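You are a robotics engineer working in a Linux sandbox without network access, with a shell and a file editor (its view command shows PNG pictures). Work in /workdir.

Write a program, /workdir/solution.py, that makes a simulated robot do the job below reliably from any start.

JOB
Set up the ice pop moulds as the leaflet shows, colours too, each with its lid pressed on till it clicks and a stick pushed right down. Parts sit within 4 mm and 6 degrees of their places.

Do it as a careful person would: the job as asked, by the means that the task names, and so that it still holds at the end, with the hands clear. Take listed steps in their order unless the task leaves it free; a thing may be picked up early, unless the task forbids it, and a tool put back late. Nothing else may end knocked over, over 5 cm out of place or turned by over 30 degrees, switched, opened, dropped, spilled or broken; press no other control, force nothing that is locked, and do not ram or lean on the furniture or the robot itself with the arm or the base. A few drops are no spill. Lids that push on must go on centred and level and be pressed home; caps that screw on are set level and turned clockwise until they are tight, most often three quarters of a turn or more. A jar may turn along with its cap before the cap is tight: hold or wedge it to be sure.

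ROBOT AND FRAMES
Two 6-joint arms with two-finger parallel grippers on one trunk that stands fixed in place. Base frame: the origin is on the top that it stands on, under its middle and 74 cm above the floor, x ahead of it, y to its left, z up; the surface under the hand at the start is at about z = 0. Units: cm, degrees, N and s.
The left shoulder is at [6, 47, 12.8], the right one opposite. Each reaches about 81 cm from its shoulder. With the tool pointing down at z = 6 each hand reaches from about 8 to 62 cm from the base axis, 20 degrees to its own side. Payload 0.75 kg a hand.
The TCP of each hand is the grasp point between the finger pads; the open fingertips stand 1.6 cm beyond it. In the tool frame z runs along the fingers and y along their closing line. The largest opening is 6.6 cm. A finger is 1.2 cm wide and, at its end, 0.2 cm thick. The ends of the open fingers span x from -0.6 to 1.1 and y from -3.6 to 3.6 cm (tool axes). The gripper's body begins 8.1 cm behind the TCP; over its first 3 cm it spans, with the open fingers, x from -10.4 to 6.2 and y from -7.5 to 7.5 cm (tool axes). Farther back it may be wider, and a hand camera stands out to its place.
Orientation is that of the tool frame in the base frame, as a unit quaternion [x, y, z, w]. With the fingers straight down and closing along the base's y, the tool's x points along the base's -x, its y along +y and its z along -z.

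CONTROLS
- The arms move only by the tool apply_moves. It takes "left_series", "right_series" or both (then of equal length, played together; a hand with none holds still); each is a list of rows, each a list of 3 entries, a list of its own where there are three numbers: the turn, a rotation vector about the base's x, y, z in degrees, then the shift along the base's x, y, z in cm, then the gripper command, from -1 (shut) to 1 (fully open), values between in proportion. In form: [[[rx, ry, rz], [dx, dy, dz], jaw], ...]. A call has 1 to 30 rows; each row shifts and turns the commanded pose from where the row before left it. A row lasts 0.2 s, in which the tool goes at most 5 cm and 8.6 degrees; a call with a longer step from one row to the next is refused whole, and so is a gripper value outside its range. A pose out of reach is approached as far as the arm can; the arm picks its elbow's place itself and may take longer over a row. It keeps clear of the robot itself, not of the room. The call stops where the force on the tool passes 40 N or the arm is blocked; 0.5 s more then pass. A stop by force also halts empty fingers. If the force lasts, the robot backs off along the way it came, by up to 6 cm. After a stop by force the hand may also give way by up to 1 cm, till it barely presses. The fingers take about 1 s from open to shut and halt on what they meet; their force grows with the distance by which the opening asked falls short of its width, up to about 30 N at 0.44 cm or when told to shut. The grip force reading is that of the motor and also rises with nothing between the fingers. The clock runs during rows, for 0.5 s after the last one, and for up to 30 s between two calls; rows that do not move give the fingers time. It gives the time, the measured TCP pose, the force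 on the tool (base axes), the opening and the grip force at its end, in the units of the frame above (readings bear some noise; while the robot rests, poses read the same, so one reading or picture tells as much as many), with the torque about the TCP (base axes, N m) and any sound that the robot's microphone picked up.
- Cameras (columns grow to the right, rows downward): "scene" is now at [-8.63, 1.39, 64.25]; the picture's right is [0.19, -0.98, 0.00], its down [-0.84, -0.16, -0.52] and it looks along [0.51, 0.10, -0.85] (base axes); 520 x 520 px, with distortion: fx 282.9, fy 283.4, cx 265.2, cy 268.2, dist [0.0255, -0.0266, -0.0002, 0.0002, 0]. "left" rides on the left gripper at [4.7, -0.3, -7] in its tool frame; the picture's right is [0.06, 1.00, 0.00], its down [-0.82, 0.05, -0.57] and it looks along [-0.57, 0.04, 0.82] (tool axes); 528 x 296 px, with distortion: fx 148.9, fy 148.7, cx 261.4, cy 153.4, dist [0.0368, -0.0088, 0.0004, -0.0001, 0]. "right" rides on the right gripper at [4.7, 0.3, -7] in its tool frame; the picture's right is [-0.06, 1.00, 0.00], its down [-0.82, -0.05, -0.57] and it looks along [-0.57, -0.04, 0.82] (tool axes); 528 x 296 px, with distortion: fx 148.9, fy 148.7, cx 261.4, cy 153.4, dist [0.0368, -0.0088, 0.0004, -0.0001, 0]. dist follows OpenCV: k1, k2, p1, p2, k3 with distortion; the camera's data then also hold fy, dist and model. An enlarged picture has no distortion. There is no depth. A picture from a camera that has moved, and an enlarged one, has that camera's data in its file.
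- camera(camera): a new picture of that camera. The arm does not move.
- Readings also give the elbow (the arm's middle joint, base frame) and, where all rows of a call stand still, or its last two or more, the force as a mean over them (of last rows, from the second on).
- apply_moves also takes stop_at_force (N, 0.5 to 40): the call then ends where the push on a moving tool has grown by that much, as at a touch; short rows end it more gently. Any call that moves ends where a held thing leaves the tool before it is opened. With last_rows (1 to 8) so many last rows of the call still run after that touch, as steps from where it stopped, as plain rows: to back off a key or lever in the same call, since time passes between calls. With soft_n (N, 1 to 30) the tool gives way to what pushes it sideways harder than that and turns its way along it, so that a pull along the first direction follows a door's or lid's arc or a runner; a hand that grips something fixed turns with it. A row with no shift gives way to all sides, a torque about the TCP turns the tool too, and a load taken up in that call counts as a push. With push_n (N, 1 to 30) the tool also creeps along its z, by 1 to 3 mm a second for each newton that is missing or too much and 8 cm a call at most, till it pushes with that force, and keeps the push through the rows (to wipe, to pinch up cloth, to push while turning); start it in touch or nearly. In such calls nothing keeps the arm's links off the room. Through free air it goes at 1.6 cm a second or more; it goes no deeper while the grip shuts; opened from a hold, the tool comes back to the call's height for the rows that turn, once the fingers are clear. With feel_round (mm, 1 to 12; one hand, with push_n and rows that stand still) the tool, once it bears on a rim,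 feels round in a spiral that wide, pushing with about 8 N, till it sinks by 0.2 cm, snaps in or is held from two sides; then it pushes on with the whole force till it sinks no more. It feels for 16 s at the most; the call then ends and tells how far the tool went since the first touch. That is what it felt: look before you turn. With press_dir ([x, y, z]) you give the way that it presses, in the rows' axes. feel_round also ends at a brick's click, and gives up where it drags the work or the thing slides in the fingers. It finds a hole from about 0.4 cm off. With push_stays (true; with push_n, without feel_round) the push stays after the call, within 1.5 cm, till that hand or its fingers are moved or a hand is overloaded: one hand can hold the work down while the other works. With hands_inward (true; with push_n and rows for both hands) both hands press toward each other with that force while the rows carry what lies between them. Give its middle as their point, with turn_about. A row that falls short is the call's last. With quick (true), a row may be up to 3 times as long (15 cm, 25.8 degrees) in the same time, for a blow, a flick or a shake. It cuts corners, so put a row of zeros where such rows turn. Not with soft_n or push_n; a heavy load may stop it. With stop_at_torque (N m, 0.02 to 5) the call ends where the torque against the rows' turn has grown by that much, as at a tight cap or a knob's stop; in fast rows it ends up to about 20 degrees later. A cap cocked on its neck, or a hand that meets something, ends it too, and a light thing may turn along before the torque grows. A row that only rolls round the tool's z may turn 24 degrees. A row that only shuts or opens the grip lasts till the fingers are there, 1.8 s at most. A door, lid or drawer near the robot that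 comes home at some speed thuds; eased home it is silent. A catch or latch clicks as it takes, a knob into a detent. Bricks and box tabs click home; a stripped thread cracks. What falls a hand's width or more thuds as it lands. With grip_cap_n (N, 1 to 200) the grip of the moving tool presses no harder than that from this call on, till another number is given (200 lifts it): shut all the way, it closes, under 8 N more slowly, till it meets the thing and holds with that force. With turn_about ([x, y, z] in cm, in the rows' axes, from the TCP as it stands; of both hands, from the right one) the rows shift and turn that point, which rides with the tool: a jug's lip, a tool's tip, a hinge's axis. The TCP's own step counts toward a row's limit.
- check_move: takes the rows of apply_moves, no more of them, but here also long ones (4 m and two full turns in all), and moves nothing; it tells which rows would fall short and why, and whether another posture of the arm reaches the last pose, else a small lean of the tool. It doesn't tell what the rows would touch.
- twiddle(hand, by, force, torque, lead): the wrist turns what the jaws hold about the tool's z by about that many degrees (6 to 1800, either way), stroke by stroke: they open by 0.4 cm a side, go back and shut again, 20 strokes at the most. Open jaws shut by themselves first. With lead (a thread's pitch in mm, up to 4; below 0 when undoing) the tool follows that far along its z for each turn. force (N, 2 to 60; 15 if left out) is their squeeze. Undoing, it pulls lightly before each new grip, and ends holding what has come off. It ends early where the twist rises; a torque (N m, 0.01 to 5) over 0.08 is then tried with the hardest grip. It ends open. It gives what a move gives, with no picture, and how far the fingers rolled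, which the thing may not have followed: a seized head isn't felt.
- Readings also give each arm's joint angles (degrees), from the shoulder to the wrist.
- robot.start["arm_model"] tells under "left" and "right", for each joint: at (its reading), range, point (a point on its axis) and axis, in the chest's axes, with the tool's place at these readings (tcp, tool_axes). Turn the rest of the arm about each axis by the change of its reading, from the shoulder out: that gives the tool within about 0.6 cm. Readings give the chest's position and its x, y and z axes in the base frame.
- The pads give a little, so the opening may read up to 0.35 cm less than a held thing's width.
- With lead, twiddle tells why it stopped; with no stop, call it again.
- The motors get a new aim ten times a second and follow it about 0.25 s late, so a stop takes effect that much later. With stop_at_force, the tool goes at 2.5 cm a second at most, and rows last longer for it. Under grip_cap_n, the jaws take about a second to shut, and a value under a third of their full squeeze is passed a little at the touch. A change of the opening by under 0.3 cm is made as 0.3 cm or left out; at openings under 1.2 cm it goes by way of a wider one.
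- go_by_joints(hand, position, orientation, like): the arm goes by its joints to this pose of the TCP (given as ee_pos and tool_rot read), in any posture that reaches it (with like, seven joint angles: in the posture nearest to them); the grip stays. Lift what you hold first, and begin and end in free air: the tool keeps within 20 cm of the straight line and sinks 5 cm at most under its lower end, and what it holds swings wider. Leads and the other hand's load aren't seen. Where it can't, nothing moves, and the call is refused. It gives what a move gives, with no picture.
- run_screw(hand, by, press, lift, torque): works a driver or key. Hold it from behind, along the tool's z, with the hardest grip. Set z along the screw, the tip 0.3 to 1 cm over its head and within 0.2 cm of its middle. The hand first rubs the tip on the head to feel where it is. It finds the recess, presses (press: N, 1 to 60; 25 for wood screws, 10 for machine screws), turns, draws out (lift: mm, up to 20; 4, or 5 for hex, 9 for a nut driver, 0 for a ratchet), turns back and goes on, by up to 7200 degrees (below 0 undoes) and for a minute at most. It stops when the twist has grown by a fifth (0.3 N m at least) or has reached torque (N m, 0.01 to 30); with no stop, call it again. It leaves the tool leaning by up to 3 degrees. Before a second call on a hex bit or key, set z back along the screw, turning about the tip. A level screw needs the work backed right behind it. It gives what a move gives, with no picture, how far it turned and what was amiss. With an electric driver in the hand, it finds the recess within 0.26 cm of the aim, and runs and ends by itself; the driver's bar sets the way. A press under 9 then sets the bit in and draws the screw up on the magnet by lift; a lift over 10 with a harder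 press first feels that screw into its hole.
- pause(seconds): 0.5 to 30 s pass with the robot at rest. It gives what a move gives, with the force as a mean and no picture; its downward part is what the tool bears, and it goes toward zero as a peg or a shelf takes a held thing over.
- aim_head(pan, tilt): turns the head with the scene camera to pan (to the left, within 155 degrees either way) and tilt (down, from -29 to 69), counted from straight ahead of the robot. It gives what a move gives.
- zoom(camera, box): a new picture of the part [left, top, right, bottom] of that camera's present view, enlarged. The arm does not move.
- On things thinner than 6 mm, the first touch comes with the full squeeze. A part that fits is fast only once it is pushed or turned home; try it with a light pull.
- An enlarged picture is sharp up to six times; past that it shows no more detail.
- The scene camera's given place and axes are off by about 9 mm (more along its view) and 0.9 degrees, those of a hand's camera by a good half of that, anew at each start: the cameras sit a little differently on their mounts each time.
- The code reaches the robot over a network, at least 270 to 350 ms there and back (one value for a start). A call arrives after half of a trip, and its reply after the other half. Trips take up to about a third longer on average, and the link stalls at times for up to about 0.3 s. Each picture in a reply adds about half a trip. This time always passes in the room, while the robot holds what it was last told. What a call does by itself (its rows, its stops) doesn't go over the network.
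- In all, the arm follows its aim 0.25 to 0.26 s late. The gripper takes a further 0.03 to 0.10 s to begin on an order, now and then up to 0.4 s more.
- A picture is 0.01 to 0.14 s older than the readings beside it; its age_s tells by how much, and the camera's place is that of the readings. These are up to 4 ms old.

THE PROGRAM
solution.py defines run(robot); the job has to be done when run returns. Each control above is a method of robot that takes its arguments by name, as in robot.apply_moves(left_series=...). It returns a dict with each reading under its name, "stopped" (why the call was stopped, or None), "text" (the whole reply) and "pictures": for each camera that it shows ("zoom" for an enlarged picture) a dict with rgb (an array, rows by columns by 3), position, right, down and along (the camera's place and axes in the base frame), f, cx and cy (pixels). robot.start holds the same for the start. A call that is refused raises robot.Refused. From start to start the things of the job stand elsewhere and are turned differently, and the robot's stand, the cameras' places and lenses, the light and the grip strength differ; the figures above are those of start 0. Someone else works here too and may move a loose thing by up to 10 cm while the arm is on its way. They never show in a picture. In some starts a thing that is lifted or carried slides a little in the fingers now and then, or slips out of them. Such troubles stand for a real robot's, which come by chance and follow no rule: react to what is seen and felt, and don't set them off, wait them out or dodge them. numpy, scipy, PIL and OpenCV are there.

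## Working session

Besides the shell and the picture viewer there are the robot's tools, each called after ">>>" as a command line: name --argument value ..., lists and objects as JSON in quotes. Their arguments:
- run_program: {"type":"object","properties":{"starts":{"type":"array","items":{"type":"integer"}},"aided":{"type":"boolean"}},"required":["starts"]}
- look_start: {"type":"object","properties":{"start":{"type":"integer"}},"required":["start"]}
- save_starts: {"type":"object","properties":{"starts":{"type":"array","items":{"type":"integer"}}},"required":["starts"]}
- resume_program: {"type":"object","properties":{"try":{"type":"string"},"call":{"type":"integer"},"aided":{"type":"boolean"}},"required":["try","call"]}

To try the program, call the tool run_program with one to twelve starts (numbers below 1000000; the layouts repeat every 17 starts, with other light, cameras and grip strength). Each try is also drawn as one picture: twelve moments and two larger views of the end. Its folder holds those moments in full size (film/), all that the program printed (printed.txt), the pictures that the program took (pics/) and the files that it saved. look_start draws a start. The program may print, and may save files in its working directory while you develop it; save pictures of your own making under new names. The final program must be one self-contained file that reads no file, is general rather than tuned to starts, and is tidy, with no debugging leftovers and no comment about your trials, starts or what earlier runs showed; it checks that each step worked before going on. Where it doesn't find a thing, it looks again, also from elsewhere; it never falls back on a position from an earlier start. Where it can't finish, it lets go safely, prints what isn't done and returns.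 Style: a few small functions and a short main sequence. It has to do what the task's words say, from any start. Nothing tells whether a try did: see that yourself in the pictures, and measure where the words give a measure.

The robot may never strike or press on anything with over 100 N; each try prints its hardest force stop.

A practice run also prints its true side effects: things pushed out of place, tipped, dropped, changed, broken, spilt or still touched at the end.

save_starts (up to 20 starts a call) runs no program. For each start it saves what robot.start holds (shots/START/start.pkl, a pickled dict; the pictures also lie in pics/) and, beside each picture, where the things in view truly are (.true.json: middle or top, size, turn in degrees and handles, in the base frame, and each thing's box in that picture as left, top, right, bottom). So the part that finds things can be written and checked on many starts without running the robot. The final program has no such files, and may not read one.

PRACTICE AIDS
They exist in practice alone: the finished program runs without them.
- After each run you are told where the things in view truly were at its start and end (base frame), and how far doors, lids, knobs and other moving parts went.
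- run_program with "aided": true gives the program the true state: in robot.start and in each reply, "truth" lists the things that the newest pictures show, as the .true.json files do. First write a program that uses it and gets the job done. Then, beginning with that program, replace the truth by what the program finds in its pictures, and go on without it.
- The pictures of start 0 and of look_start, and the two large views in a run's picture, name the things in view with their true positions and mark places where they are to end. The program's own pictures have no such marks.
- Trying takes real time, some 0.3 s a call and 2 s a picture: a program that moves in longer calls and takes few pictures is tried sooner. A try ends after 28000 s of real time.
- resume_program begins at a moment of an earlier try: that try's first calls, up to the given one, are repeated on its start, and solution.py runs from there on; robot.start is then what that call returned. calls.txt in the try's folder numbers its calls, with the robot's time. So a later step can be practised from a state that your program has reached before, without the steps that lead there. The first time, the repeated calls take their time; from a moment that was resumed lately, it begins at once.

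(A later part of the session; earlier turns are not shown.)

```bash
cd /workdir; wc -l src/*.py dev/*.py; cat dev/build.sh; cat dev/e7.py; cat dev/dbg.py; cat dev/fake.py; cat dev/resume.py
```

```text
    76 src/a_geom.py
   124 src/b_shapes.py
   214 src/c_vision.py
   196 src/d_cell.py
   173 src/e_arm.py
   137 src/f_travel.py
   103 src/g_plan.py
   229 src/h_hands.py
   172 src/i_job.py
    48 dev/b0.py
    51 dev/base0.py
    47 dev/cal1.py
    30 dev/cal2.py
    49 dev/cal3.py
    33 dev/cal4.py
   105 dev/dbg.py
    21 dev/df.py
    40 dev/dimfit.py
    29 dev/e2.py
    27 dev/e3.py
    52 dev/e4.py
    14 dev/e5.py
    75 dev/e6.py
    23 dev/e7.py
    32 dev/fake.py
     9 dev/fm.py
    10 dev/g1.py
    25 dev/g2.py
     7 dev/g3.py
    17 dev/g4.py
     8 dev/lf.py
    20 dev/lint.py
    13 dev/mapcheck.py
    12 dev/mont.py
    16 dev/mv.py
    15 dev/reach.py
     4 dev/resume.py
    21 dev/rp.py
    12 dev/s1.py
    16 dev/s10.py
    14 dev/s11.py
    16 dev/s12.py
    24 dev/s13.py
    15 dev/s14.py
    10 dev/s15.py
     8 dev/s16.py
     8 dev/s17.py
    23 dev/s18.py
    11 dev/s2.py
    16 dev/s3.py
    13 dev/s4.py
    13 dev/s5.py
    29 dev/s6.py
    40 dev/s7.py
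    12 dev/s8.py
    20 dev/s9.py
    15 dev/show.py
  1391 dev/sol.py
  1387 dev/sol021.py
    13 dev/tr.py
    60 dev/vis.py
  5443 total
#!/bin/bash
# build.sh extra...: all of src plus development files
cd /workdir; cat src/*.py > dev/sol.py; for f in "$@"; do cat dev/$f >> dev/sol.py; done; cp dev/sol.py solution.py; python3 -m py_compile solution.py && wc -l solution.py
BLOB=None
def run(robot):
    robot=start_debug(robot); t0=time.process_time()
    try:
        if BLOB:
            import base64; cell=restore(robot,pickle.loads(base64.b64decode(BLOB))); rows=DBG['rows']
        else:
            cell=Cell(robot); clear_view(cell); robot.tag='survey'; whole=survey(cell)
            for p in cell.parts: print(p,p.T[:3,3],round(heading(p.T),1))
            cv2.imwrite('survey.png',draw(whole,cell.parts,cell.parts,2)[:,:,::-1])
            rows=DBG['rows']=read_leaflet(cell); print(rows)
            robot.tag='cal'
            for arm in cell.arms[::-1]: calibrate(cell,arm)
            look_around(cell)
        assemble(cell,rows)
        for arm in cell.arms: park(cell,arm)
        print('DONE')
    except (Trouble,KeyboardInterrupt) as e:
        print('TROUBLE',repr(e))
        try:
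            cell.picture('left'); cell.picture('right'); cell.scene()
        except Exception: pass
    finally: print('cpu',time.process_time()-t0); robot.save()
# ---------------------------------------------------------------- development only
import pickle, time, os
np.set_printoptions(precision=2, suppress=True, linewidth=200)
class Spy:
    def __init__(s, robot):
        s.r, s.start, s.Refused, s.log, s.tag, s.state, s.n = robot, robot.start, robot.Refused, [], '', robot.start, 0; s.moves=[]
    def __getattr__(s, name):
        def call(**kw):
            z = getattr(s.r, name)(**kw); s.n += 1
            if 'time' in z: s.state = z
            if name=='apply_moves' and ('heard' in z['text'] or z['stopped']): print('   !! c',s.n,(z['stopped'] or '')[:110],z.get('heard'))
            if name=='apply_moves':
                a='left' if 'left_series' in kw else 'right'; s.moves.append(dict(n=s.n,arm=a,opt={k:v for k,v in kw.items() if 'series' not in k},rows=len(kw[a+'_series']),sum=np.sum([r[1] for r in kw[a+'_series']],0),stopped=z['stopped'],heard=z.get('heard'),truth=z.get('truth'),**{k:z[a+'_'+k] for k in ('ee_pos','force','grip_width','joint angles')}))
            if z.get('truth'): s.truth = z['truth']
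            if name in ('camera', 'zoom'):
                s.log.append(dict(n=s.n, tag=s.tag, cam=kw['camera'], box=kw.get('box'), pic=list(z['pictures'].values())[0], truth=z.get('truth'),
                    state={k: v for k, v in s.state.items() if k not in ('pictures', 'text', 'truth', 'arm_model')}))
            return z
        return call
    def save(s): pickle.dump(s.log, open('log.pkl', 'wb')); pickle.dump(s.moves,open('moves.pkl','wb')); pickle.dump(FITS, open('fits.pkl','wb')); pickle.dump(CK, open('ck.pkl','wb'))
def draw(view, parts, others=(), sc=1, col=(0,255,255)):
    im = cv2.resize(np.clip(view.rgb,0,255).astype(np.uint8), None, fx=sc, fy=sc, interpolation=cv2.INTER_CUBIC)
    for p in parts:
        for x, y in outline(view, p, others, 150)[1]:
            cv2.circle(im, (int(round(((x+.5)*sc-.5)*16)), int(round(((y+.5)*sc-.5)*16))), 10, col, -1, cv2.LINE_AA, 4)
    return im
def draw_fit(view, parts, others=(), sc=1, reach=5, im=None):
    if im is None: im = cv2.resize(np.clip(view.rgb,0,255).astype(np.uint8), None, fx=sc, fy=sc, interpolation=cv2.INTER_CUBIC)
    def dot(p,c): cv2.circle(im, (int(round(((p[0]+.5)*sc-.5)*16)), int(round(((p[1]+.5)*sc-.5)*16))), 14, c, -1, cv2.LINE_AA, 4)
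    for p in parts:
        P,u,d=outline(view,p,others,140)
        if not len(P): continue
        o,w,fr=find_edges(view,u,d,p.colour,reach); w=(w*(abs(o)<1.6)).max(1)
        for i in range(len(u)): dot(u[i],(0,255,255) if w[i]>.7 else (255,255,255) if w[i]>.3 else (255,0,255) if fr[i] else (90,90,90))
    return im
def crop(im,view,parts,sc,size):
    u=np.concatenate([view.pixels(put(p.T,p.shape.corners)) for p in parts]); c=(u.min(0)+u.max(0))/2*sc
    return cv2.getRectSubPix(im,(size,size),(float(c[0]),float(c[1])))
FITS={}
_init=View.__init__
def _vinit(v,picture,gains,camera=None):
    _init(v,picture,gains,camera); v.gains=gains; v.n=DBG['robot'].n if DBG['robot'] else 0
View.__init__=_vinit
_fit=fit; DBG=dict(on=False,n=0,tag='',robot=None)
_track=track
def track(views,parts,sigma,others=(),pivot=None,least=.55):
    before=[p.T.copy() for p in parts]; pv=(parts[0].T if pivot is None else pivot).copy(); shares=[]
    global fit
    def spy(*a,**k):
        r=_fit(*a,**k); shares.append((r.share if r.count>=20 else 0,r.count)); return r
    fit=spy
    try: ok=_track(views,parts,sigma,others,pivot,least)
    finally: fit=_fit
    if DBG['robot']:
        x=untwist(inv(pv)@parts[0].T@inv(before[0])@pv); oth=[o for o in others if o not in parts]; sh,n=max(shares); DBG['n']+=1
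        ims=[draw_fit(v,parts,oth+list(parts),1) for v in views]; ims=[cv2.resize(i,None,fx=296/i.shape[0],fy=296/i.shape[0],interpolation=cv2.INTER_AREA) for i in ims]; im=np.hstack(ims)
        cv2.putText(im,f"{DBG['n']} c{DBG['robot'].n} {parts[0].kind} {sh:.2f} {n:.0f}",(3,14),0,.5,(255,255,0),1); cv2.imwrite(f"f{DBG['n']:03d}.jpg",im[:,:,::-1],[1,88])
        d=lambda p,T=None:(p.kind,p.colour,(p.T if T is None else T).copy())
        FITS[DBG['n']]=dict(views=[(v.n,v.T.copy(),v.gains) for v in views],parts=[d(p,T) for p,T in zip(parts,before)],pivot=pv,sigma=sigma,others=[d(o) for o in oth],share=sh,count=n,ok=ok,least=least,tag=DBG['robot'].tag)
        print(f"   fit#{DBG['n']} c{DBG['robot'].n} {parts[0].kind}x{len(parts)} {'ok' if ok else 'FAILED'} {sh:.2f} n {n:.0f} tries {len(shares)}",x)
    return ok
def start_debug(robot):
    robot=Spy(robot); DBG['robot']=robot; return robot
def tell_truth(robot,kind,near=None):
    ts=[t for t in getattr(robot,'truth',[]) if kind in t['name']]
    if near is not None: ts=sorted(ts,key=lambda t:norm(np.array(t['centre'])-near))[:1]
    for t in ts: print('   TRUTH',t['name'],t['centre'],t['yaw'],t.get('tilt'))
_print=print; _dbg=[]; CK={}
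def print(*a,**k):
    if DBG['robot'] is None: return _print(*a,**k)
    if not _dbg: _dbg.append(open('dbg.txt','w'))
    _print(*a,file=_dbg[0],flush=True,**k)
    if a and isinstance(a[0],str) and a[0].startswith(('Trying','TROUBLE','DONE','Not done','Done')): _print(f"c{DBG['robot'].n}",*a)
def checkpoint(cell):
    ix=lambda p: None if p is None or p not in cell.parts else cell.parts.index(p)
    return dict(parts=[(p.kind,p.colour,p.T.copy(),p.shape is SHAPES['covered'],p.seat and (ix(p.seat.support),p.seat.offset,p.seat.depth)) for p in cell.parts],
        arms=[{k:copy.deepcopy(getattr(a,k)) for k in ('shoulder','mount','errors','play','opening','aim','fingers','seen_from')} for a in cell.arms],
        lens=[dict(size=a.lens.size,focal=a.lens.focal,centre=a.lens.centre,dist=a.lens.dist) for a in cell.arms],
        gains=cell.gains,scene_error=cell.scene_error,overview={k:getattr(cell.overview,k) for k in ('size','focal','centre','dist','T','read','camera')},rows=DBG.get('rows'))
def restore(robot,ck):
    cell=Cell.__new__(Cell); cell.robot,cell.readings,cell.heard,cell.failed=robot,robot.start,'',[]
    cell.gains,cell.scene_error=ck['gains'],ck['scene_error']; cell.overview=View.__new__(View); cell.overview.__dict__.update(ck['overview'])
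    cell.parts=[Part(*p[:3]) for p in ck['parts']]
    for p,c in zip(cell.parts,ck['parts']):
        if c[3]: p.shape=SHAPES['covered']
        if c[4]: p.seat=Seat(cell.parts[c[4][0]],*c[4][1:])
    cell.arms=[]
    for name,d,l in zip(('left','right'),ck['arms'],ck['lens']):
        a=Arm.__new__(Arm); a.__dict__.update(d); a.cell,a.name,a.side,a.held,a.grip=cell,name,1 if name=='right' else -1,None,None
        a.lens=View.__new__(View); a.lens.__dict__.update(l,camera=name); cell.arms.append(a)
    cell.fixtures=[Part("pole","black",np.eye(4))]+[Part("foot","black",shift(*arm.shoulder[:2])) for arm in cell.arms]
    DBG['rows']=ck['rows']; return cell
_carry=carry
def carry(cell,leg):
    r=DBG['robot']
    if r: r.tag=leg.part.kind; print('CARRY',leg.part,'c',r.n,'t',cell.readings['time']); CK[r.n]=checkpoint(cell)
    return _carry(cell,leg)
_recover=recover
def recover(cell,*a):
    r=DBG['robot']; DBG['rec']=DBG.get('rec',0)+1; r.tag='recover'
    for n in ('left','right'): cell.picture(n)
    if DBG['rec']>DBG.get('maxrec',6): raise KeyboardInterrupt
    try: _recover(cell,*a)
    finally:
        cv2.imwrite(f"stock{DBG['rec']}.jpg",draw(cell.overview,cell.parts,cell.parts,2)[:,:,::-1]); print('   stock',dict(collections.Counter(p.kind for p in cell.parts)),'missing',missing(cell))
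from rp import *
from tr import truth
class Fake:
    def __init__(s,run,tag='survey'):
        L=pickle.load(open(f'/workdir/runs/{run}/log.pkl','rb')); s.src=[l['pic'] for l in L if l['tag']==tag and l['cam']=='scene']
        s.s=int(run.split('start')[1]); s.start=pickle.load(open(f'/workdir/shots/{s.s%17}/start.pkl','rb')); s.n=0
        s.start['pictures']['scene']=s.src[0]
    def camera(s,camera): return dict(pictures={camera:s.src[0]})
    def zoom(s,camera,box):
        s.n+=1; w=s.src[0]; k=520/(box[2]-box[0]); p=dict(w,f=w['f']*k,cx=(w['cx']-box[0])*k,cy=(w['cy']-box[1])*k); p.pop('dist'); p.pop('fy')
        v=View(p,1); y,x=np.mgrid[:520,:520]; P=put(v.T,np.stack([(x-p['cx'])/p['f'],(y-p['cy'])/p['f'],0*x+1],-1)*50); im=np.zeros((520,520,3),np.uint8)
        for q in sorted(s.src,key=lambda q:q['f']):
            sv=View(q,1); u=sv.pixels(P).astype(np.float32); m=sv.shows(u,1)
            if m.any(): im[m]=cv2.remap(q['rgb'],u,None,cv2.INTER_CUBIC)[m]
        return dict(pictures=dict(zoom=dict(p,rgb=im)))
def mapcheck(cell,s):
    tr=truth(s%17); A=[];B=[]
    for p in cell.parts:
        key={'holder':'holder','stand':'stand','mould':p.colour,'lid':'lid','stick':'pop stick'}.get(p.kind); c=[t for t in tr if key and key in t['name']]
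        if c:
            t=min(c,key=lambda t:norm(p.T[:2,3]-t['centre'][:2]))
            if norm(p.T[:2,3]-t['centre'][:2])<3: A.append(p.T[:2,3]);B.append(t['centre'][:2])
    A,B=np.array(A),np.array(B); a,b=A-A.mean(0),B-B.mean(0); u,_,v=np.linalg.svd(a.T@b); e=norm(a@u@v-b,axis=1)
    return f"n {len(A)} rms {np.sqrt((e**2).mean()):.2f} max {e.max():.2f} scale {norm(a)/norm(b):.3f}"
if __name__=='__main__':
    ims=[]
    for run in sys.argv[1:]:
        r=Fake(run); cell=Cell(r); t=time.process_time()
        try: w=survey(cell)
        except Trouble as e: print(e); w=cell.overview
        print(run,mapcheck(cell,r.s),dict(collections.Counter(p.kind for p in cell.parts)),untwist(cell.scene_error),'zooms',r.n,round(time.process_time()-t,1)); ims.append(draw(w,cell.parts,cell.parts,1.3)[100:560])
    mont(ims,3)
import sys,pickle,base64,glob
run=glob.glob('/workdir/runs/'+sys.argv[1].replace('_','_start'))[0]; ck=pickle.load(open(run+'/ck.pkl','rb')); n=int(sys.argv[2])
s=open('/workdir/dev/sol.py').read().replace('BLOB=None','BLOB=%r'%base64.b64encode(pickle.dumps(ck[n])).decode())
open('/workdir/solution.py','w').write(s); print(run,n)
```

```bash
cd /workdir; cat src/a_geom.py src/b_*.py
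```

```text
"""Sets up the ice pop moulds: holder on the stand, moulds as the leaflet shows, lids, sticks.

Lengths are in cm and angles in degrees.  Poses are 4x4 matrices in the table's frame.
Things are found by fitting the outlines of their shapes to the pictures.
"""
import collections
import contextlib
import copy
import itertools

import cv2
import numpy as np
from numpy.linalg import inv, norm
from scipy.ndimage import gaussian_filter1d
from scipy.optimize import least_squares
from scipy.spatial.transform import Rotation

cv2.setNumThreads(1)


# ---------------------------------------------------------------- geometry

def pose(rotation=np.eye(3), position=(0, 0, 0)):
    T = np.eye(4)
    T[:3, :3], T[:3, 3] = rotation, position
    return T


def shift(x=0, y=0, z=0):
    return pose(position=(x, y, z))


def turn(axis, angle):
    i, j = {"x": (1, 2), "y": (2, 0), "z": (0, 1)}[axis]
    T = np.eye(4)
    T[i, i] = T[j, j] = np.cos(np.radians(angle))
    T[j, i] = np.sin(np.radians(angle))
    T[i, j] = -T[j, i]
    return T


def twist(x):
    """The pose of a shift x[:3] and a rotation vector x[3:]."""
    return pose(Rotation.from_rotvec(x[3:], degrees=True).as_matrix(), x[:3])


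def untwist(T):
    return np.r_[T[:3, 3], Rotation.from_matrix(T[:3, :3]).as_rotvec(degrees=True)]


def gap(A, B):
    """Distance and angle between two poses."""
    x = untwist(inv(A) @ B)
    return norm(x[:3]), norm(x[3:])


def put(T, points):
    return np.asarray(points, float) @ T[:3, :3].T + T[:3, 3]


def unit(v):
    return v / np.maximum(norm(v, axis=-1, keepdims=True), 1e-9)


def ramp(x, zero, one):
    return np.clip((x - zero) / (one - zero), 0, 1)


def heading(T):
    return np.degrees(np.arctan2(T[1, 0], T[0, 0]))


def upright(T, z=0):
    return shift(T[0, 3], T[1, 3], z) @ turn("z", heading(T))


# ---------------------------------------------------------------- shapes

def ring(length, width, radius, z, centre=(0, 0)):
    """The corners of a level rectangle with rounded corners."""
    steps = np.linspace(0, 90, 4) if radius else np.zeros(1)
    t = np.radians(np.add.outer([0, 90, 180, 270], steps).ravel())
    sx, sy = np.repeat([[1, -1, -1, 1], [1, 1, -1, -1]], len(steps), axis=1)
    return np.c_[centre[0] + sx * (length / 2 - radius) + radius * np.cos(t),
                 centre[1] + sy * (width / 2 - radius) + radius * np.sin(t), np.full(len(t), z)]


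def prism(length, width, radius, low, high, centre=(0, 0)):
    return np.array([ring(length, width, radius, z, centre) for z in (low, high)])


def edges_of(solid):
    """The lower, upper and side edges of a solid, each as start, end and the normals of its faces."""
    low, high = solid
    up = np.tile(unit(np.cross(low[1] - low[0], low[2] - low[1])), (len(low), 1))
    side = unit(np.cross(np.roll(low, -1, 0) - low, high - low))
    return [np.stack([low, np.roll(low, -1, 0), side, -up], 1),
            np.stack([high, np.roll(high, -1, 0), side, up], 1),
            np.stack([low, high, side, np.roll(side, 1, 0)], 1)]


class Shape:
    """Convex solids with the origin under their middle, x along their length and z up."""

    def __init__(self, solids, edges=None, frame=np.eye(4)):
        self.frame, self.boxes = frame, np.array([[s.min((0, 1)), s.max((0, 1))] for s in solids])
        self.solids = [put(frame, s.reshape(-1, 3)) for s in solids]
        self.edges = np.concatenate(edges or [e for s in solids for e in edges_of(put(frame, s))])
        self.corners = np.concatenate(self.solids)
        self.middle = (self.corners.min(0) + self.corners.max(0)) / 2


def holder_shape():
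    plate = prism(24, 13, 0, 0, 0.4)
    holes = [prism(4.54, 2.64, 0.3, 0, 0.4, c) for c in SLOTS] + [prism(0.82, 0.82, 0.27, 0, 0.4, c) for c in POSTS]
    rims = [edges_of(h)[1] * np.array([1, 1, -1, 1])[:, None] for h in holes]
    return Shape([plate, prism(5.6, 0.8, 0, 0.4, 2.4)], [edges_of(plate)[1]] + rims)


def stand_shape():
    plate = prism(24, 13, 0, 0, 0.42)
    posts = [prism(1.2, 1.2, 0.59, 0.42, SHOULDER, c) for c in POSTS]
    pins = [prism(0.6, 0.6, 0.29, SHOULDER, 6.1, c) for c in POSTS]
    return Shape([plate] + posts + pins, [edges_of(plate)[1]] + [edges_of(p)[2] for p in posts])


def lid_shape():
    flange, boss = prism(4.86, 2.98, 0.67, PLUG, PLUG + 0.18), prism(1.95, 1.2, 0.15, PLUG + 0.18, 2.1)
    return Shape([flange, boss], edges_of(flange))


def fingers_shape():
    finger = np.array([ring(1.59, 0.8, 0, 0, (0.135, 3.7)), ring(1.2, 0.2, 0, TIP, (0, 3.4))])
    pair = [finger, (finger * [1, -1, 1])[:, ::-1]]
    return Shape(pair, [e for s in pair for e in edges_of(s)[1:]])


def stick_solid(low, x=0):
    t = np.radians(np.linspace(0, 90, 4))
    end = np.c_[0.15 + 0.35 * np.cos(t), STICK - 0.35 + 0.35 * np.sin(t)]
    foot = [[-0.5, low], [0.5, low]] if low else np.r_[end * [-1, -1], end[::-1] * [1, -1]] + [0, STICK]
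    face = np.r_[end, end[::-1] * [-1, 1], foot]
    return np.array([np.c_[face[:, 0] + x, np.full(len(face), y), face[:, 1]] for y in (0.1, -0.1)])


def row_shape(places):
    return Shape([stick_solid(RACK_DEPTH, x) + [0, 0, RACK_FLOOR] for x in places])


SLOTS = [(x, y) for y in (3.4, -3.4) for x in (-6.8, 0, 6.8)]
POSTS = [(x, y) for y in (5, -5) for x in (-10.6, 10.6)]
RACK_SLOTS = [3.4 * (i - 2.5) for i in range(6)]
FLOOR, SHOULDER, MOULD, STICK, PLUG, RACK_FLOOR, RACK_DEPTH, TIP = 0.8, 5.0, 7.2, 11.4, 0.7, 0.6, 2.4, 1.6
CUP = np.array([ring(4.04, 2.13, 0.6, 0.3), ring(4.5, 2.6, 0.58, MOULD)])
SHEET = turn("x", 60) @ shift(y=15)
SHAPES = {
    "stand": stand_shape(),
    "holder": holder_shape(),
    "mould": Shape([CUP]),
    "covered": Shape([CUP], edges_of(CUP)[:1]),
    "lid": lid_shape(),
    "stick": Shape([stick_solid(0)]),
    "row": row_shape(RACK_SLOTS),
    "rack": Shape([prism(21, 5, 0, 0, 3)]),
    "leaflet": Shape([prism(42, 30, 0, -0.05, 0.05)], frame=SHEET),
    "fingers": fingers_shape(),
    "pole": Shape([prism(4.5, 4.5, 0, 0, 70), prism(9, 9, 0, -1, 3)], frame=turn("y", -10)),
    "foot": Shape([prism(19, 19, 0, 0, 2.5), prism(13, 13, 0, 0, 15)]),
}


class Part:
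    """seat is where it has been seen to sit; depth is how far it has been lowered into something."""

    def __init__(self, kind, colour, T):
        self.kind, self.colour, self.T, self.shape = kind, colour, T, SHAPES[kind]
        self.seat, self.depth, self.view = None, 0, None

    def at(self, T):
        moved = copy.copy(self)
        moved.T = T
        return moved

    @property
    def middle(self):
        return put(self.T, self.shape.middle)

    @property
    def stands(self):
        return self.T[2, 2] > 0.7

    def __str__(self):
        return f"{self.colour} {self.kind}"


def corners(*parts, margin=0):
    points = np.concatenate([put(p.T, p.shape.corners) for p in parts])
    return np.r_[points - margin, points + margin]
```

```bash
cd /workdir; cat src/c_vision.py src/d_cell.py
```

```text
# ---------------------------------------------------------------- pictures

HUES = {"blue": (215, 16, 32, 0.25, 0.5), "pink": (341, 12, 26, 0.3, 0.5), "green": (110, 28, 55, 0.25, 0.5),
        "yellow": (46, 9, 18, 0.6, 0.78), "wood": (38, 6, 14, 0.2, 0.32), "brown": (22, 12, 18, 0.25, 0.35)}
COLOURS, BACKDROPS = ("pink", "green", "yellow"), ("brown", "blue", "white", "black")
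OPPONENTS = np.float32([[0.33, 2, 0.8], [0.33, -2, 0.8], [0.33, 0, -1.6]])  # brightness, red - green, yellow - blue


def likeness(rgb, colour):
    """How well each pixel has the colour, from 0 to 1."""
    h, s, v = cv2.split(cv2.cvtColor(rgb / 255, cv2.COLOR_RGB2HSV))
    if colour in ("white", "steel"):
        return ramp(s, 0.38, 0.22) * ramp(v, 0.14, 0.26)
    if colour == "black":
        return ramp(v, 0.3, 0.17) * ramp(s * v, 0.09, 0.05)
    hue, near, far, pale, full = HUES[colour]
    if colour == "wood":
        h = h + 3 * ramp(v, 0.55, 0.75)
    match = ramp(abs((h - hue + 180) % 360 - 180), far, near) * ramp(s, pale, full) * ramp(v, 0.04, 0.12)
    return match * ramp(s, 0.85, 0.72) if colour == "wood" else match


def white_balance(picture):
    """The gains that give the table top its usual tint and brightness."""
    view = View(picture, np.ones(3, np.float32))
    u = view.pixels(np.mgrid[8:56, -40:41, 0:1].reshape(3, -1).T)
    column, row = u[view.shows(u)].astype(int).T
    samples = view.rgb[row, column][None]
    samples = samples[likeness(samples, "brown") > 0.5]
    usual = np.float32([120, 82, 58])
    return usual / np.median(samples, axis=0) if len(samples) > 100 else np.ones(3, np.float32)


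class View:
    """A picture with its lens and the pose T of its camera."""

    def __init__(self, picture, gains, camera=None):
        self.rgb, self.camera = picture["rgb"] * gains, camera
        self.size = np.array(self.rgb.shape[1::-1])
        self.focal = np.array([picture["f"], picture.get("fy", picture["f"])])
        self.centre = np.array([picture["cx"], picture["cy"]])
        self.dist = picture.get("dist", np.zeros(5))
        u, _, v = np.linalg.svd(np.array([picture["right"], picture["down"], picture["along"]]).T)
        self.T = self.read = pose(u @ v, picture["position"])

    def pixels(self, points):
        Q = put(inv(self.T), points)
        x = Q[..., :2] / np.maximum(Q[..., 2:], 0.1)
        r2 = np.minimum((x * x).sum(-1, keepdims=True), 5)
        k1, k2, p1, p2 = self.dist[:4]
        x = x * (1 + k1 * r2 + k2 * r2 * r2 + 2 * (x @ [p2, p1])[..., None]) + r2 * [p2, p1]
        return x * self.focal + self.centre

    def ground(self, pixel, z):
        """The point at height z that the pixel shows."""
        x = (np.asarray(pixel) - self.centre) / self.focal
        r2 = x @ x
        ray = self.T[:3, :3] @ np.r_[x / (1 + self.dist[0] * r2 + self.dist[1] * r2 * r2), 1]
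        return self.T[:3, 3] + ray * (z - self.T[2, 3]) / min(ray[2], -0.02)

    def shows(self, pixels, border=4):
        return (pixels > border).all(-1) & (pixels < self.size - 1 - border).all(-1)

    def paint(self, part, image, value, scale=1, origin=0):
        for solid in part.shape.solids:
            points = ((self.pixels(put(part.T, solid)) + 0.5) * scale - 0.5 - origin) * 16
            cv2.fillConvexPoly(image, cv2.convexHull(np.clip(points, -1e5, 1e5).astype(np.int32)), value, shift=4)
        return image


def hidden(eye, points, others):
    """Which points lie behind or in one of the other parts."""
    blocked = np.zeros(len(points), bool)
    for other in others:
        back = inv(other.T @ other.shape.frame)
        start, rays = put(back, eye), put(back, points) - put(back, eye)
        t = (other.shape.boxes + [[-0.1], [0.1]] - start)[:, :, None] / (rays + 1e-9)
        enter, leave = t.min(1).max(-1), t.max(1).min(-1)
        blocked |= ((enter < leave) & (leave > 0) & (enter < 1 - 0.45 / norm(rays, axis=1))).any(0)
    return blocked


def outline(view, part, others=(), count=320):
    """Visible points of the part's silhouette, with their pixels and outward directions in the picture."""
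    A, B = put(part.T, part.shape.edges[:, 0]), put(part.T, part.shape.edges[:, 1])
    N1, N2 = part.shape.edges[:, 2] @ part.T[:3, :3].T, part.shape.edges[:, 3] @ part.T[:3, :3].T
    eye, along = view.T[:3, 3], view.T[:3, 2]
    keep = (((eye - A) * N1).sum(1) * ((eye - A) * N2).sum(1) < 0) & (np.maximum(A @ along, B @ along) > eye @ along + 1)
    A, B, N = A[keep], B[keep], (N1 + N2)[keep]
    lengths = np.minimum(norm(view.pixels(A) - view.pixels(B), axis=1), 800)
    ends = np.cumsum(lengths)
    t = np.arange(1, lengths.sum(), 2.5)
    i = np.searchsorted(ends, t)
    P = B[i] + (A[i] - B[i]) * ((ends[i] - t) / lengths[i])[:, None]
    keep = np.flatnonzero(view.shows(view.pixels(P)) & ((P - eye) @ along > 1))
    keep = keep[::len(keep) // count + 1]
    keep = keep[~hidden(eye, P[keep], [o for o in others if o is not part])]
    P, run, N = P[keep], unit(B - A)[i[keep]], N[i[keep]]
    out = unit(np.cross(P - eye, run))
    out *= np.sign((out * N).sum(1))[:, None]
    u = view.pixels(P)
    d = unit(view.pixels(P + 0.01 * run) - u)[:, ::-1] * [1, -1]
    return P, u, d * np.sign((d * (view.pixels(P + 0.01 * out) - u)).sum(1))[:, None]


def find_edges(view, u, d, colour, reach):
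    """The offsets along d of the likeliest edges, their weights, and where the robot is not in the way."""
    t = np.arange(-reach - 4, reach + 5)
    line, across = u[:, None] + d[:, None] * t[:, None], d[:, None, ::-1] * [1, -1]
    profile = sum(cv2.remap(view.rgb, (line + k * across).astype(np.float32), None, cv2.INTER_LINEAR,
                            borderMode=cv2.BORDER_REPLICATE) for k in (-2, -1, 0, 1, 2)) / 5
    like, dark = likeness(profile, colour), likeness(profile, "black") * (colour != "black") > 0.6
    if colour in COLOURS:  # the moulds are glossy and take on the tints of what is round them
        like = np.maximum(like, 0.8 * (1 - np.maximum.reduce([likeness(profile, c) for c in BACKDROPS])))
    inside = np.maximum(like[:, 1:-7], (like[:, :-8] + like[:, 2:-6]) / 2)
    contrast = inside - (like[:, 6:-2] + like[:, 7:-1] + like[:, 8:]) / 3
    slope = norm(gaussian_filter1d(profile @ OPPONENTS, 0.9, axis=1, order=1), axis=2)
    before, peak, after = slope[:, 3:-5], slope[:, 4:-4], slope[:, 5:-3]
    sharpness = peak / (gaussian_filter1d(profile.mean(2), 2, axis=1)[:, 4:-4] + 25)
    weight = ramp(sharpness, 0.015, 0.05) * (0.5 + 0.5 * ramp(contrast, 0, 0.6))
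    weight *= (peak >= before) * (peak > after) * ~(dark[:, 8:] & (contrast < 0.3))
    offset = t[4:-4] + np.clip((after - before) / (2 * (2 * peak - before - after) + 1e-6), -0.5, 0.5)
    best = np.argsort(-weight * (1 + sharpness), axis=1)[:, :5]
    free = ~(dark[:, reach] | dark[:, reach + 8])
    return np.take_along_axis(offset, best, 1), np.take_along_axis(weight, best, 1), free


def edge_data(views, parts, others, frame, reach):
    """The edges near all outline points, and how these points move in the pictures with the frame."""
    data = [(np.zeros((0, 6)), np.zeros((0, 5)), np.zeros((0, 5)), np.zeros(0, bool))]
    for view, part in itertools.product(views, parts):
        P, u, d = outline(view, part, others + parts)
        if len(P):
            axes = frame[:3, :3].T[:, None]
            steps = np.r_[axes + 0 * P, np.radians(np.cross(axes, P - frame[:3, 3]))]
            J = ((view.pixels(P + 1e-3 * steps) - u) * d).sum(-1).T * 1e3
            data.append((J, *find_edges(view, u, d, part.colour, reach)))
    return [np.concatenate(column) for column in zip(*data)]


Fit = collections.namedtuple("Fit", "motion share count visible spread")


def fit(views, parts, pivot, sigma, reaches, others=()):
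    """The motion of the parts, about the pivot and of about the size sigma, that lays their outlines on the pictures;
    the share and the number of the visible outline points that then lie on an edge; the motion's covariance."""
    x, sigma, others = np.zeros(6), np.array(sigma) + 1e-6, [o for o in others if o not in parts]
    starts = np.r_[np.zeros((1, 6)), np.random.default_rng(0).normal(size=(23, 6)) * sigma]
    for reach in reaches:
        frame = pivot @ twist(x)
        J, offsets, weights, free = edge_data(views, [p.at(frame @ inv(pivot) @ p.T) for p in parts], others, frame, reach)
        steps = starts * min(1, 0.4 * reach / max(np.sqrt(((starts @ J.T) ** 2).sum() / (24 * len(J) + 1)), 1))
        for scale in np.geomspace(0.3 * reach + 0.5, 0.02 * reach + 0.9, 7):
            pull = weights ** 2 * np.exp(-0.5 * ((offsets - (steps @ J.T)[..., None]) / scale) ** 2)
            pull /= (pull.sum(-1, keepdims=True) + 0.1) * (2 + 0.2 * reach) ** 2
            H = (J.T * pull.sum(-1)[:, None]) @ J + np.diag(sigma ** -2)
            steps = np.linalg.solve(H, ((pull * offsets).sum(-1) @ J - x / sigma ** 2)[..., None])[..., 0]
        support = (weights * np.exp(-0.5 * ((offsets - (steps @ J.T)[..., None]) / (1.5 * scale)) ** 4)).max(-1, initial=0)
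        best = np.argmax(support.sum(1) - 0.004 * len(J) * (((x + steps) / sigma) ** 2).sum(1))
        x, support = untwist(twist(x) @ twist(steps[best])), support[best]
    visible = (free | (support > 0.3)).sum()
    return Fit(pivot @ twist(x) @ inv(pivot), support.sum() / max(visible, 1), support.sum(), visible, inv(H[best]))


def track(views, parts, sigma, others=(), pivot=None, least=0.55):
    """Moves the parts, which may be off by about sigma, to where the pictures show them; tells whether they do."""
    pivot = parts[0].T if pivot is None else pivot
    reaches = [int(r * min(views[0].focal[0], 700) / 300 + 2) for r in (20, 12, 6, 2)]
    best, rng = Fit(np.eye(4), 0, 0, 0, None), np.random.default_rng(0)
    for spread in [0] + [1.5] * 4 + [2.5] * 6:
        nudge = pivot @ twist(rng.normal(size=6) * sigma * spread) @ inv(pivot)
        moved = [p.at(nudge @ p.T) for p in parts]
        found = fit(views, moved, nudge @ pivot, sigma, reaches, [o for o in others if o not in parts])
        if found.count >= max(20, 1.1 * best.count) and found.share > best.share + 0.1:
            best = found._replace(motion=found.motion @ nudge)
        if best.share > 0.7:
            break
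    for part in parts if best.share >= least else ():
        part.T = best.motion @ part.T
    return best.share >= least


def scan(view, candidates, radius, taken=()):
    """Slides each candidate's silhouette over the picture; gives them, shifted, the best match first."""
    outer = np.ptp(view.pixels(put(candidates[0].T, candidates[0].shape.corners)), axis=0).max()
    scale = min(1, (160 if candidates[0].kind == "row" else 50) / outer)
    like = likeness(view.rgb, candidates[0].colour)
    gain = 2 * like - 1 + 0.6 * (1 - like) * likeness(view.rgb, "black")
    for part in taken:
        view.paint(part, gain, -0.3)
    pad, r = 400, int(radius * scale) + 1
    gain = np.pad(cv2.resize(gain, None, fx=scale, fy=scale, interpolation=cv2.INTER_AREA), pad, constant_values=-0.3)
    ranked = []
    for part in candidates:
        u = view.pixels(put(part.T, part.shape.corners)) * scale
        low, high = np.floor(u.min(0)).astype(int) - 3, np.ceil(u.max(0)).astype(int) + 3
        if min(low) - r < -pad or (high + r + pad > gain.shape[::-1]).any():
            continue
        mask = view.paint(part, np.zeros((high - low)[::-1], np.float32), 1, scale, low)
        mask -= 0.4 * (cv2.dilate(mask, np.ones((5, 5))) - mask)
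        window = gain[pad + low[1] - r:pad + high[1] + r, pad + low[0] - r:pad + high[0] + r]
        _, best, _, where = cv2.minMaxLoc(cv2.matchTemplate(window, mask, cv2.TM_CCORR))
        middle = view.ground(view.pixels(part.middle) + (np.array(where) - r) / scale, part.middle[2])
        ranked.append((best, part.at(shift(*middle - part.middle) @ part.T)))
    return [part for _, part in sorted(ranked, key=lambda item: -item[0])]


def blobs(mask, least):
    """The middles and extents of the mask's patches, the largest first."""
    _, _, stats, middles = cv2.connectedComponentsWithStats(mask.astype(np.uint8))
    order = 1 + np.argsort(-stats[1:, 4])
    return [(middles[i], stats[i, :4]) for i in order if stats[i, 4] >= least]


# ---------------------------------------------------------------- the table and what is on it

STOCK = [("holder", "blue", 1), ("leaflet", "white", 1), ("stand", "steel", 1), *[("mould", c, 2) for c in COLOURS],
         ("row", "wood", 1), ("stick", "wood", 6), ("lid", "white", 6)]
FLAT = [1, 1, 0.05, 0, 0, 6]


class Cell:
    """The robot's link, its latest readings, and the parts that are known."""

    def __init__(self, robot):
        self.robot, self.readings, self.parts, self.heard = robot, robot.start, [], ""
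        self.gains = {name: white_balance(p) for name, p in robot.start["pictures"].items()}
        self.scene_error, self.overview, self.failed = np.eye(4), None, []
        self.arms = [Arm(self, "left"), Arm(self, "right")]
        self.fixtures = [Part("pole", "black", np.eye(4))]
        self.fixtures += [Part("foot", "black", shift(*arm.shoulder[:2])) for arm in self.arms]

    def all(self, kind, placed=None):
        return [p for p in self.parts if p.kind == kind and placed in (None, bool(p.seat))]

    def one(self, kind):
        if not self.all(kind):
            raise Trouble(f"the {kind} is not to be seen")
        return self.all(kind)[0]

    def assembly(self):
        return [p for p in self.parts if p.seat or p.kind == "stand"]

    def forget(self, part):
        self.parts = [p for p in self.parts if p is not part]

    def picture(self, camera):
        return View(self.robot.camera(camera=camera)["pictures"][camera], self.gains[camera], camera)

    def scene(self):
        self.overview = self.picture("scene")
        self.overview.T = self.overview.T @ self.scene_error
        return self.overview

    def zoom(self, whole, points, margin=6):
        """An enlarged picture of the points, from where the whole one was taken."""
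        u = whole.pixels(points)
        low, high = np.maximum(u.min(0) - margin, 0), np.minimum(u.max(0) + margin, whole.size)
        half = whole.size / 2 * np.clip(((high - low) / whole.size).max(), 1 / 6, 1)
        middle = np.clip((low + high) / 2, half, whole.size - half)
        reply = self.robot.zoom(camera=whole.camera, box=[int(v) for v in np.r_[middle - half, middle + half]])
        view = View(reply["pictures"]["zoom"], self.gains[whole.camera], whole.camera)
        view.T = whole.T
        return view


def resting(cell, kind, colour, middle):
    """The ways in which a part can rest on the table with its middle over the given point."""
    step = 15 if kind in ("mould", "lid") else 6
    poses = [turn("z", angle) for angle in (range(-150, -29, step) if kind == "leaflet" else range(0, 180, step))]
    if kind == "mould" and cell.failed:
        sides = [shift(z=1.06) @ turn("x", 88), shift(z=2) @ turn("y", 88)]
        poses += [turn("z", angle) @ side for angle in range(0, 360, step) for side in sides]
    if kind == "stick":
        x, y, _ = min((arm.shoulder - middle for arm in cell.arms), key=norm)
        poses = [turn("z", np.degrees(np.arctan2(y, x))) @ T @ shift(z=0.1) @ turn("x", 90) for T in poses]
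    parts = [Part(kind, colour, T) for T in poses]
    return [p.at(shift(*(middle - p.middle)[:2]) @ p.T) for p in parts]


def match(view, guesses, radius, sigma, others):
    """The guess that, shifted by up to the radius in pixels, fits the picture best; None if none fits."""
    best, most = None, 30
    for guess in scan(view, guesses, radius, others)[:3 + len(guesses) // 10]:
        reaches = (14, 9, 9) if guess.kind == "row" else (14, 9, 5, 3, 3)
        found = fit([view], [guess], shift(*guess.T[:3, 3]), sigma, reaches, others)
        if found.share > 0.55 and found.count * found.share > most:
            best, most = guess.at(found.motion @ guess.T), found.count * found.share
            best.view = view
    return best


def identify(cell, whole, kind, colour, pixel, extent, sigma):
    """The part that a patch of its colour in the whole picture shows, or None."""
    guesses = resting(cell, kind, colour, whole.ground(pixel, middle_height(kind)))
    view = cell.zoom(whole, corners(*guesses))
    return match(view, guesses, 0.4 * max(extent[2:]) * view.focal[0] / whole.focal[0], sigma, cell.parts)


def middle_height(kind):
    return 0.1 if kind == "stick" else SHAPES[kind].middle[2]


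def search(cell, whole, kind, colour, number, sigma=FLAT):
    """Looks for parts of a kind among the unexplained patches of their colour, till there are enough."""
    mask = (likeness(cv2.GaussianBlur(whole.rgb, (3, 3), 0.6), colour) > 0.5).astype(np.uint8)
    if kind in ("row", "leaflet"):
        mask = cv2.morphologyEx(mask, cv2.MORPH_CLOSE, np.ones((13, 13) if kind == "row" else (5, 5)))
    if kind == "lid":
        mask &= whole.rgb.min(2) > 95
    for _ in range(number + 6):
        if sum(p.colour == colour for p in cell.all(kind)) >= number:
            return
        known = np.zeros_like(mask)
        for part in cell.parts:
            whole.paint(part, known, 1)
        mask &= 1 - cv2.dilate(known, np.ones((5, 5)))
        ranked = []
        for pixel, extent in blobs(cv2.morphologyEx(mask, cv2.MORPH_OPEN, np.ones((2, 2) if kind == "stick" else (3, 3))), 25):
            point = whole.ground(pixel, middle_height(kind))
            sample = whole.paint(resting(cell, kind, colour, point)[5], np.zeros_like(mask), 1)
            size = max(extent[2:]) / max(*cv2.boundingRect(sample)[2:], 1)
            if -12 < point[0] < 90 and abs(point[1]) < 80 and norm(point[:2]) > 6 and 0.4 < size < 2.6:
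                ranked.append((abs(np.log(size)), pixel, extent))
        if not ranked:
            return
        _, pixel, (left, top, width, height) = min(ranked, key=lambda item: item[0])
        part = identify(cell, whole, kind, colour, pixel, (left, top, width, height), sigma)
        if part:
            cell.parts.append(part)
        else:
            mask[top:top + height, left:left + width] = 0


def missing(cell):
    stock = [entry for entry in STOCK if entry[0] != ("row" if cell.all("rack") else "stick")]
    return [(kind, colour, n) for kind, colour, n in stock if sum(p.colour == colour for p in cell.all(kind)) < n]


def find(cell, whole, sigma=FLAT):
    for entry in missing(cell):
        search(cell, whole, *entry, sigma)


def still_there(cell, part):
    """Whether the scene camera shows the part where it is thought to be, as far as it can see that place."""
    view = cell.zoom(cell.overview, corners(part, margin=1.5))
    found = fit([view], [part], part.T, [0.4, 0.4, 0.1, 1, 1, 3], (14, 9, 5, 4), cell.parts)
    print("   still there", part, round(found.share, 2), found.visible)
    return found.share > 0.45 or found.visible < 30


def follow_group(cell, mark, group):
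    """Moves parts that belong together to where the scene camera shows their mark, if that has been moved."""
    view = cell.zoom(cell.overview, corners(mark, margin=8))
    guesses = [mark.at(mark.T @ turn("z", angle)) for angle in range(-42, 43, 6)]
    radius = 11 * view.focal[0] / norm(mark.middle - view.T[:3, 3])
    found = match(view, guesses, radius, FLAT, [p for p in cell.parts if p not in group])
    print("   group", mark, found and untwist(inv(mark.T) @ found.T))
    if found and norm(corners(found) - corners(mark), axis=1).max() > 0.7:
        motion = upright(found.T @ inv(mark.T))
        for part in group:
            part.T = motion @ part.T


def racked(cell):
    """The sticks that stand in the rack."""
    return [p for p in cell.all("stick", False) if p.stands and not p.depth]


def unpack_row(cell):
    """Replaces the row, once it is found, by the rack and the single sticks."""
    for row in cell.all("row"):
        cell.parts.remove(row)
        cell.parts += [Part("rack", "brown", row.T)]
        cell.parts += [Part("stick", "wood", row.T @ shift(x, 0, RACK_FLOOR)) for x in RACK_SLOTS]


def level(cell, whole):
    """Corrects the height and tilt of the scene camera so that the parts that it shows stand on the table."""
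    parts = [p for p in cell.parts if p.kind in ("holder", "stand", "mould", "lid")]
    fits = [fit([p.view], [p], p.T, [4, 4, 4, 4, 4, 6], (7, 4, 3, 3), cell.parts) for p in parts]
    seen = [(f.motion @ p.T, inv(np.linalg.cholesky(f.spread[2:5, 2:5]))) for p, f in zip(parts, fits)]

    def corrected(x):
        return whole.T @ inv(cell.scene_error) @ twist(x) @ inv(whole.T)

    def misfits(x):
        M = corrected(x)
        return np.concatenate([x / 0.7] + [3 * weight @ untwist(inv(upright(M @ T)) @ M @ T)[2:5] for T, weight in seen])

    x = least_squares(misfits, np.zeros(6), loss="soft_l1").x
    pixels = [whole.pixels(p.middle) for p in cell.parts]
    whole.T, cell.scene_error = corrected(x) @ whole.T, twist(x)
    for part, pixel in zip(cell.parts, pixels):
        part.T, part.view.T = upright(part.T), whole.T
        part.T[:3, 3] += whole.ground(pixel, part.middle[2]) - part.middle
        reaches = (9, 9) if part.kind == "row" else (9, 5, 3)
        part.T = upright(fit([part.view], [part], part.T, FLAT, reaches, cell.parts).motion @ part.T)


def survey(cell):
    """Finds the parts in the picture of the scene camera."""
    whole = cell.scene()
    for sigma in ([1, 1, 1.2, 0.7, 0.7, 6], FLAT):
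        find(cell, whole, sigma)
        level(cell, whole)
    unpack_row(cell)
```

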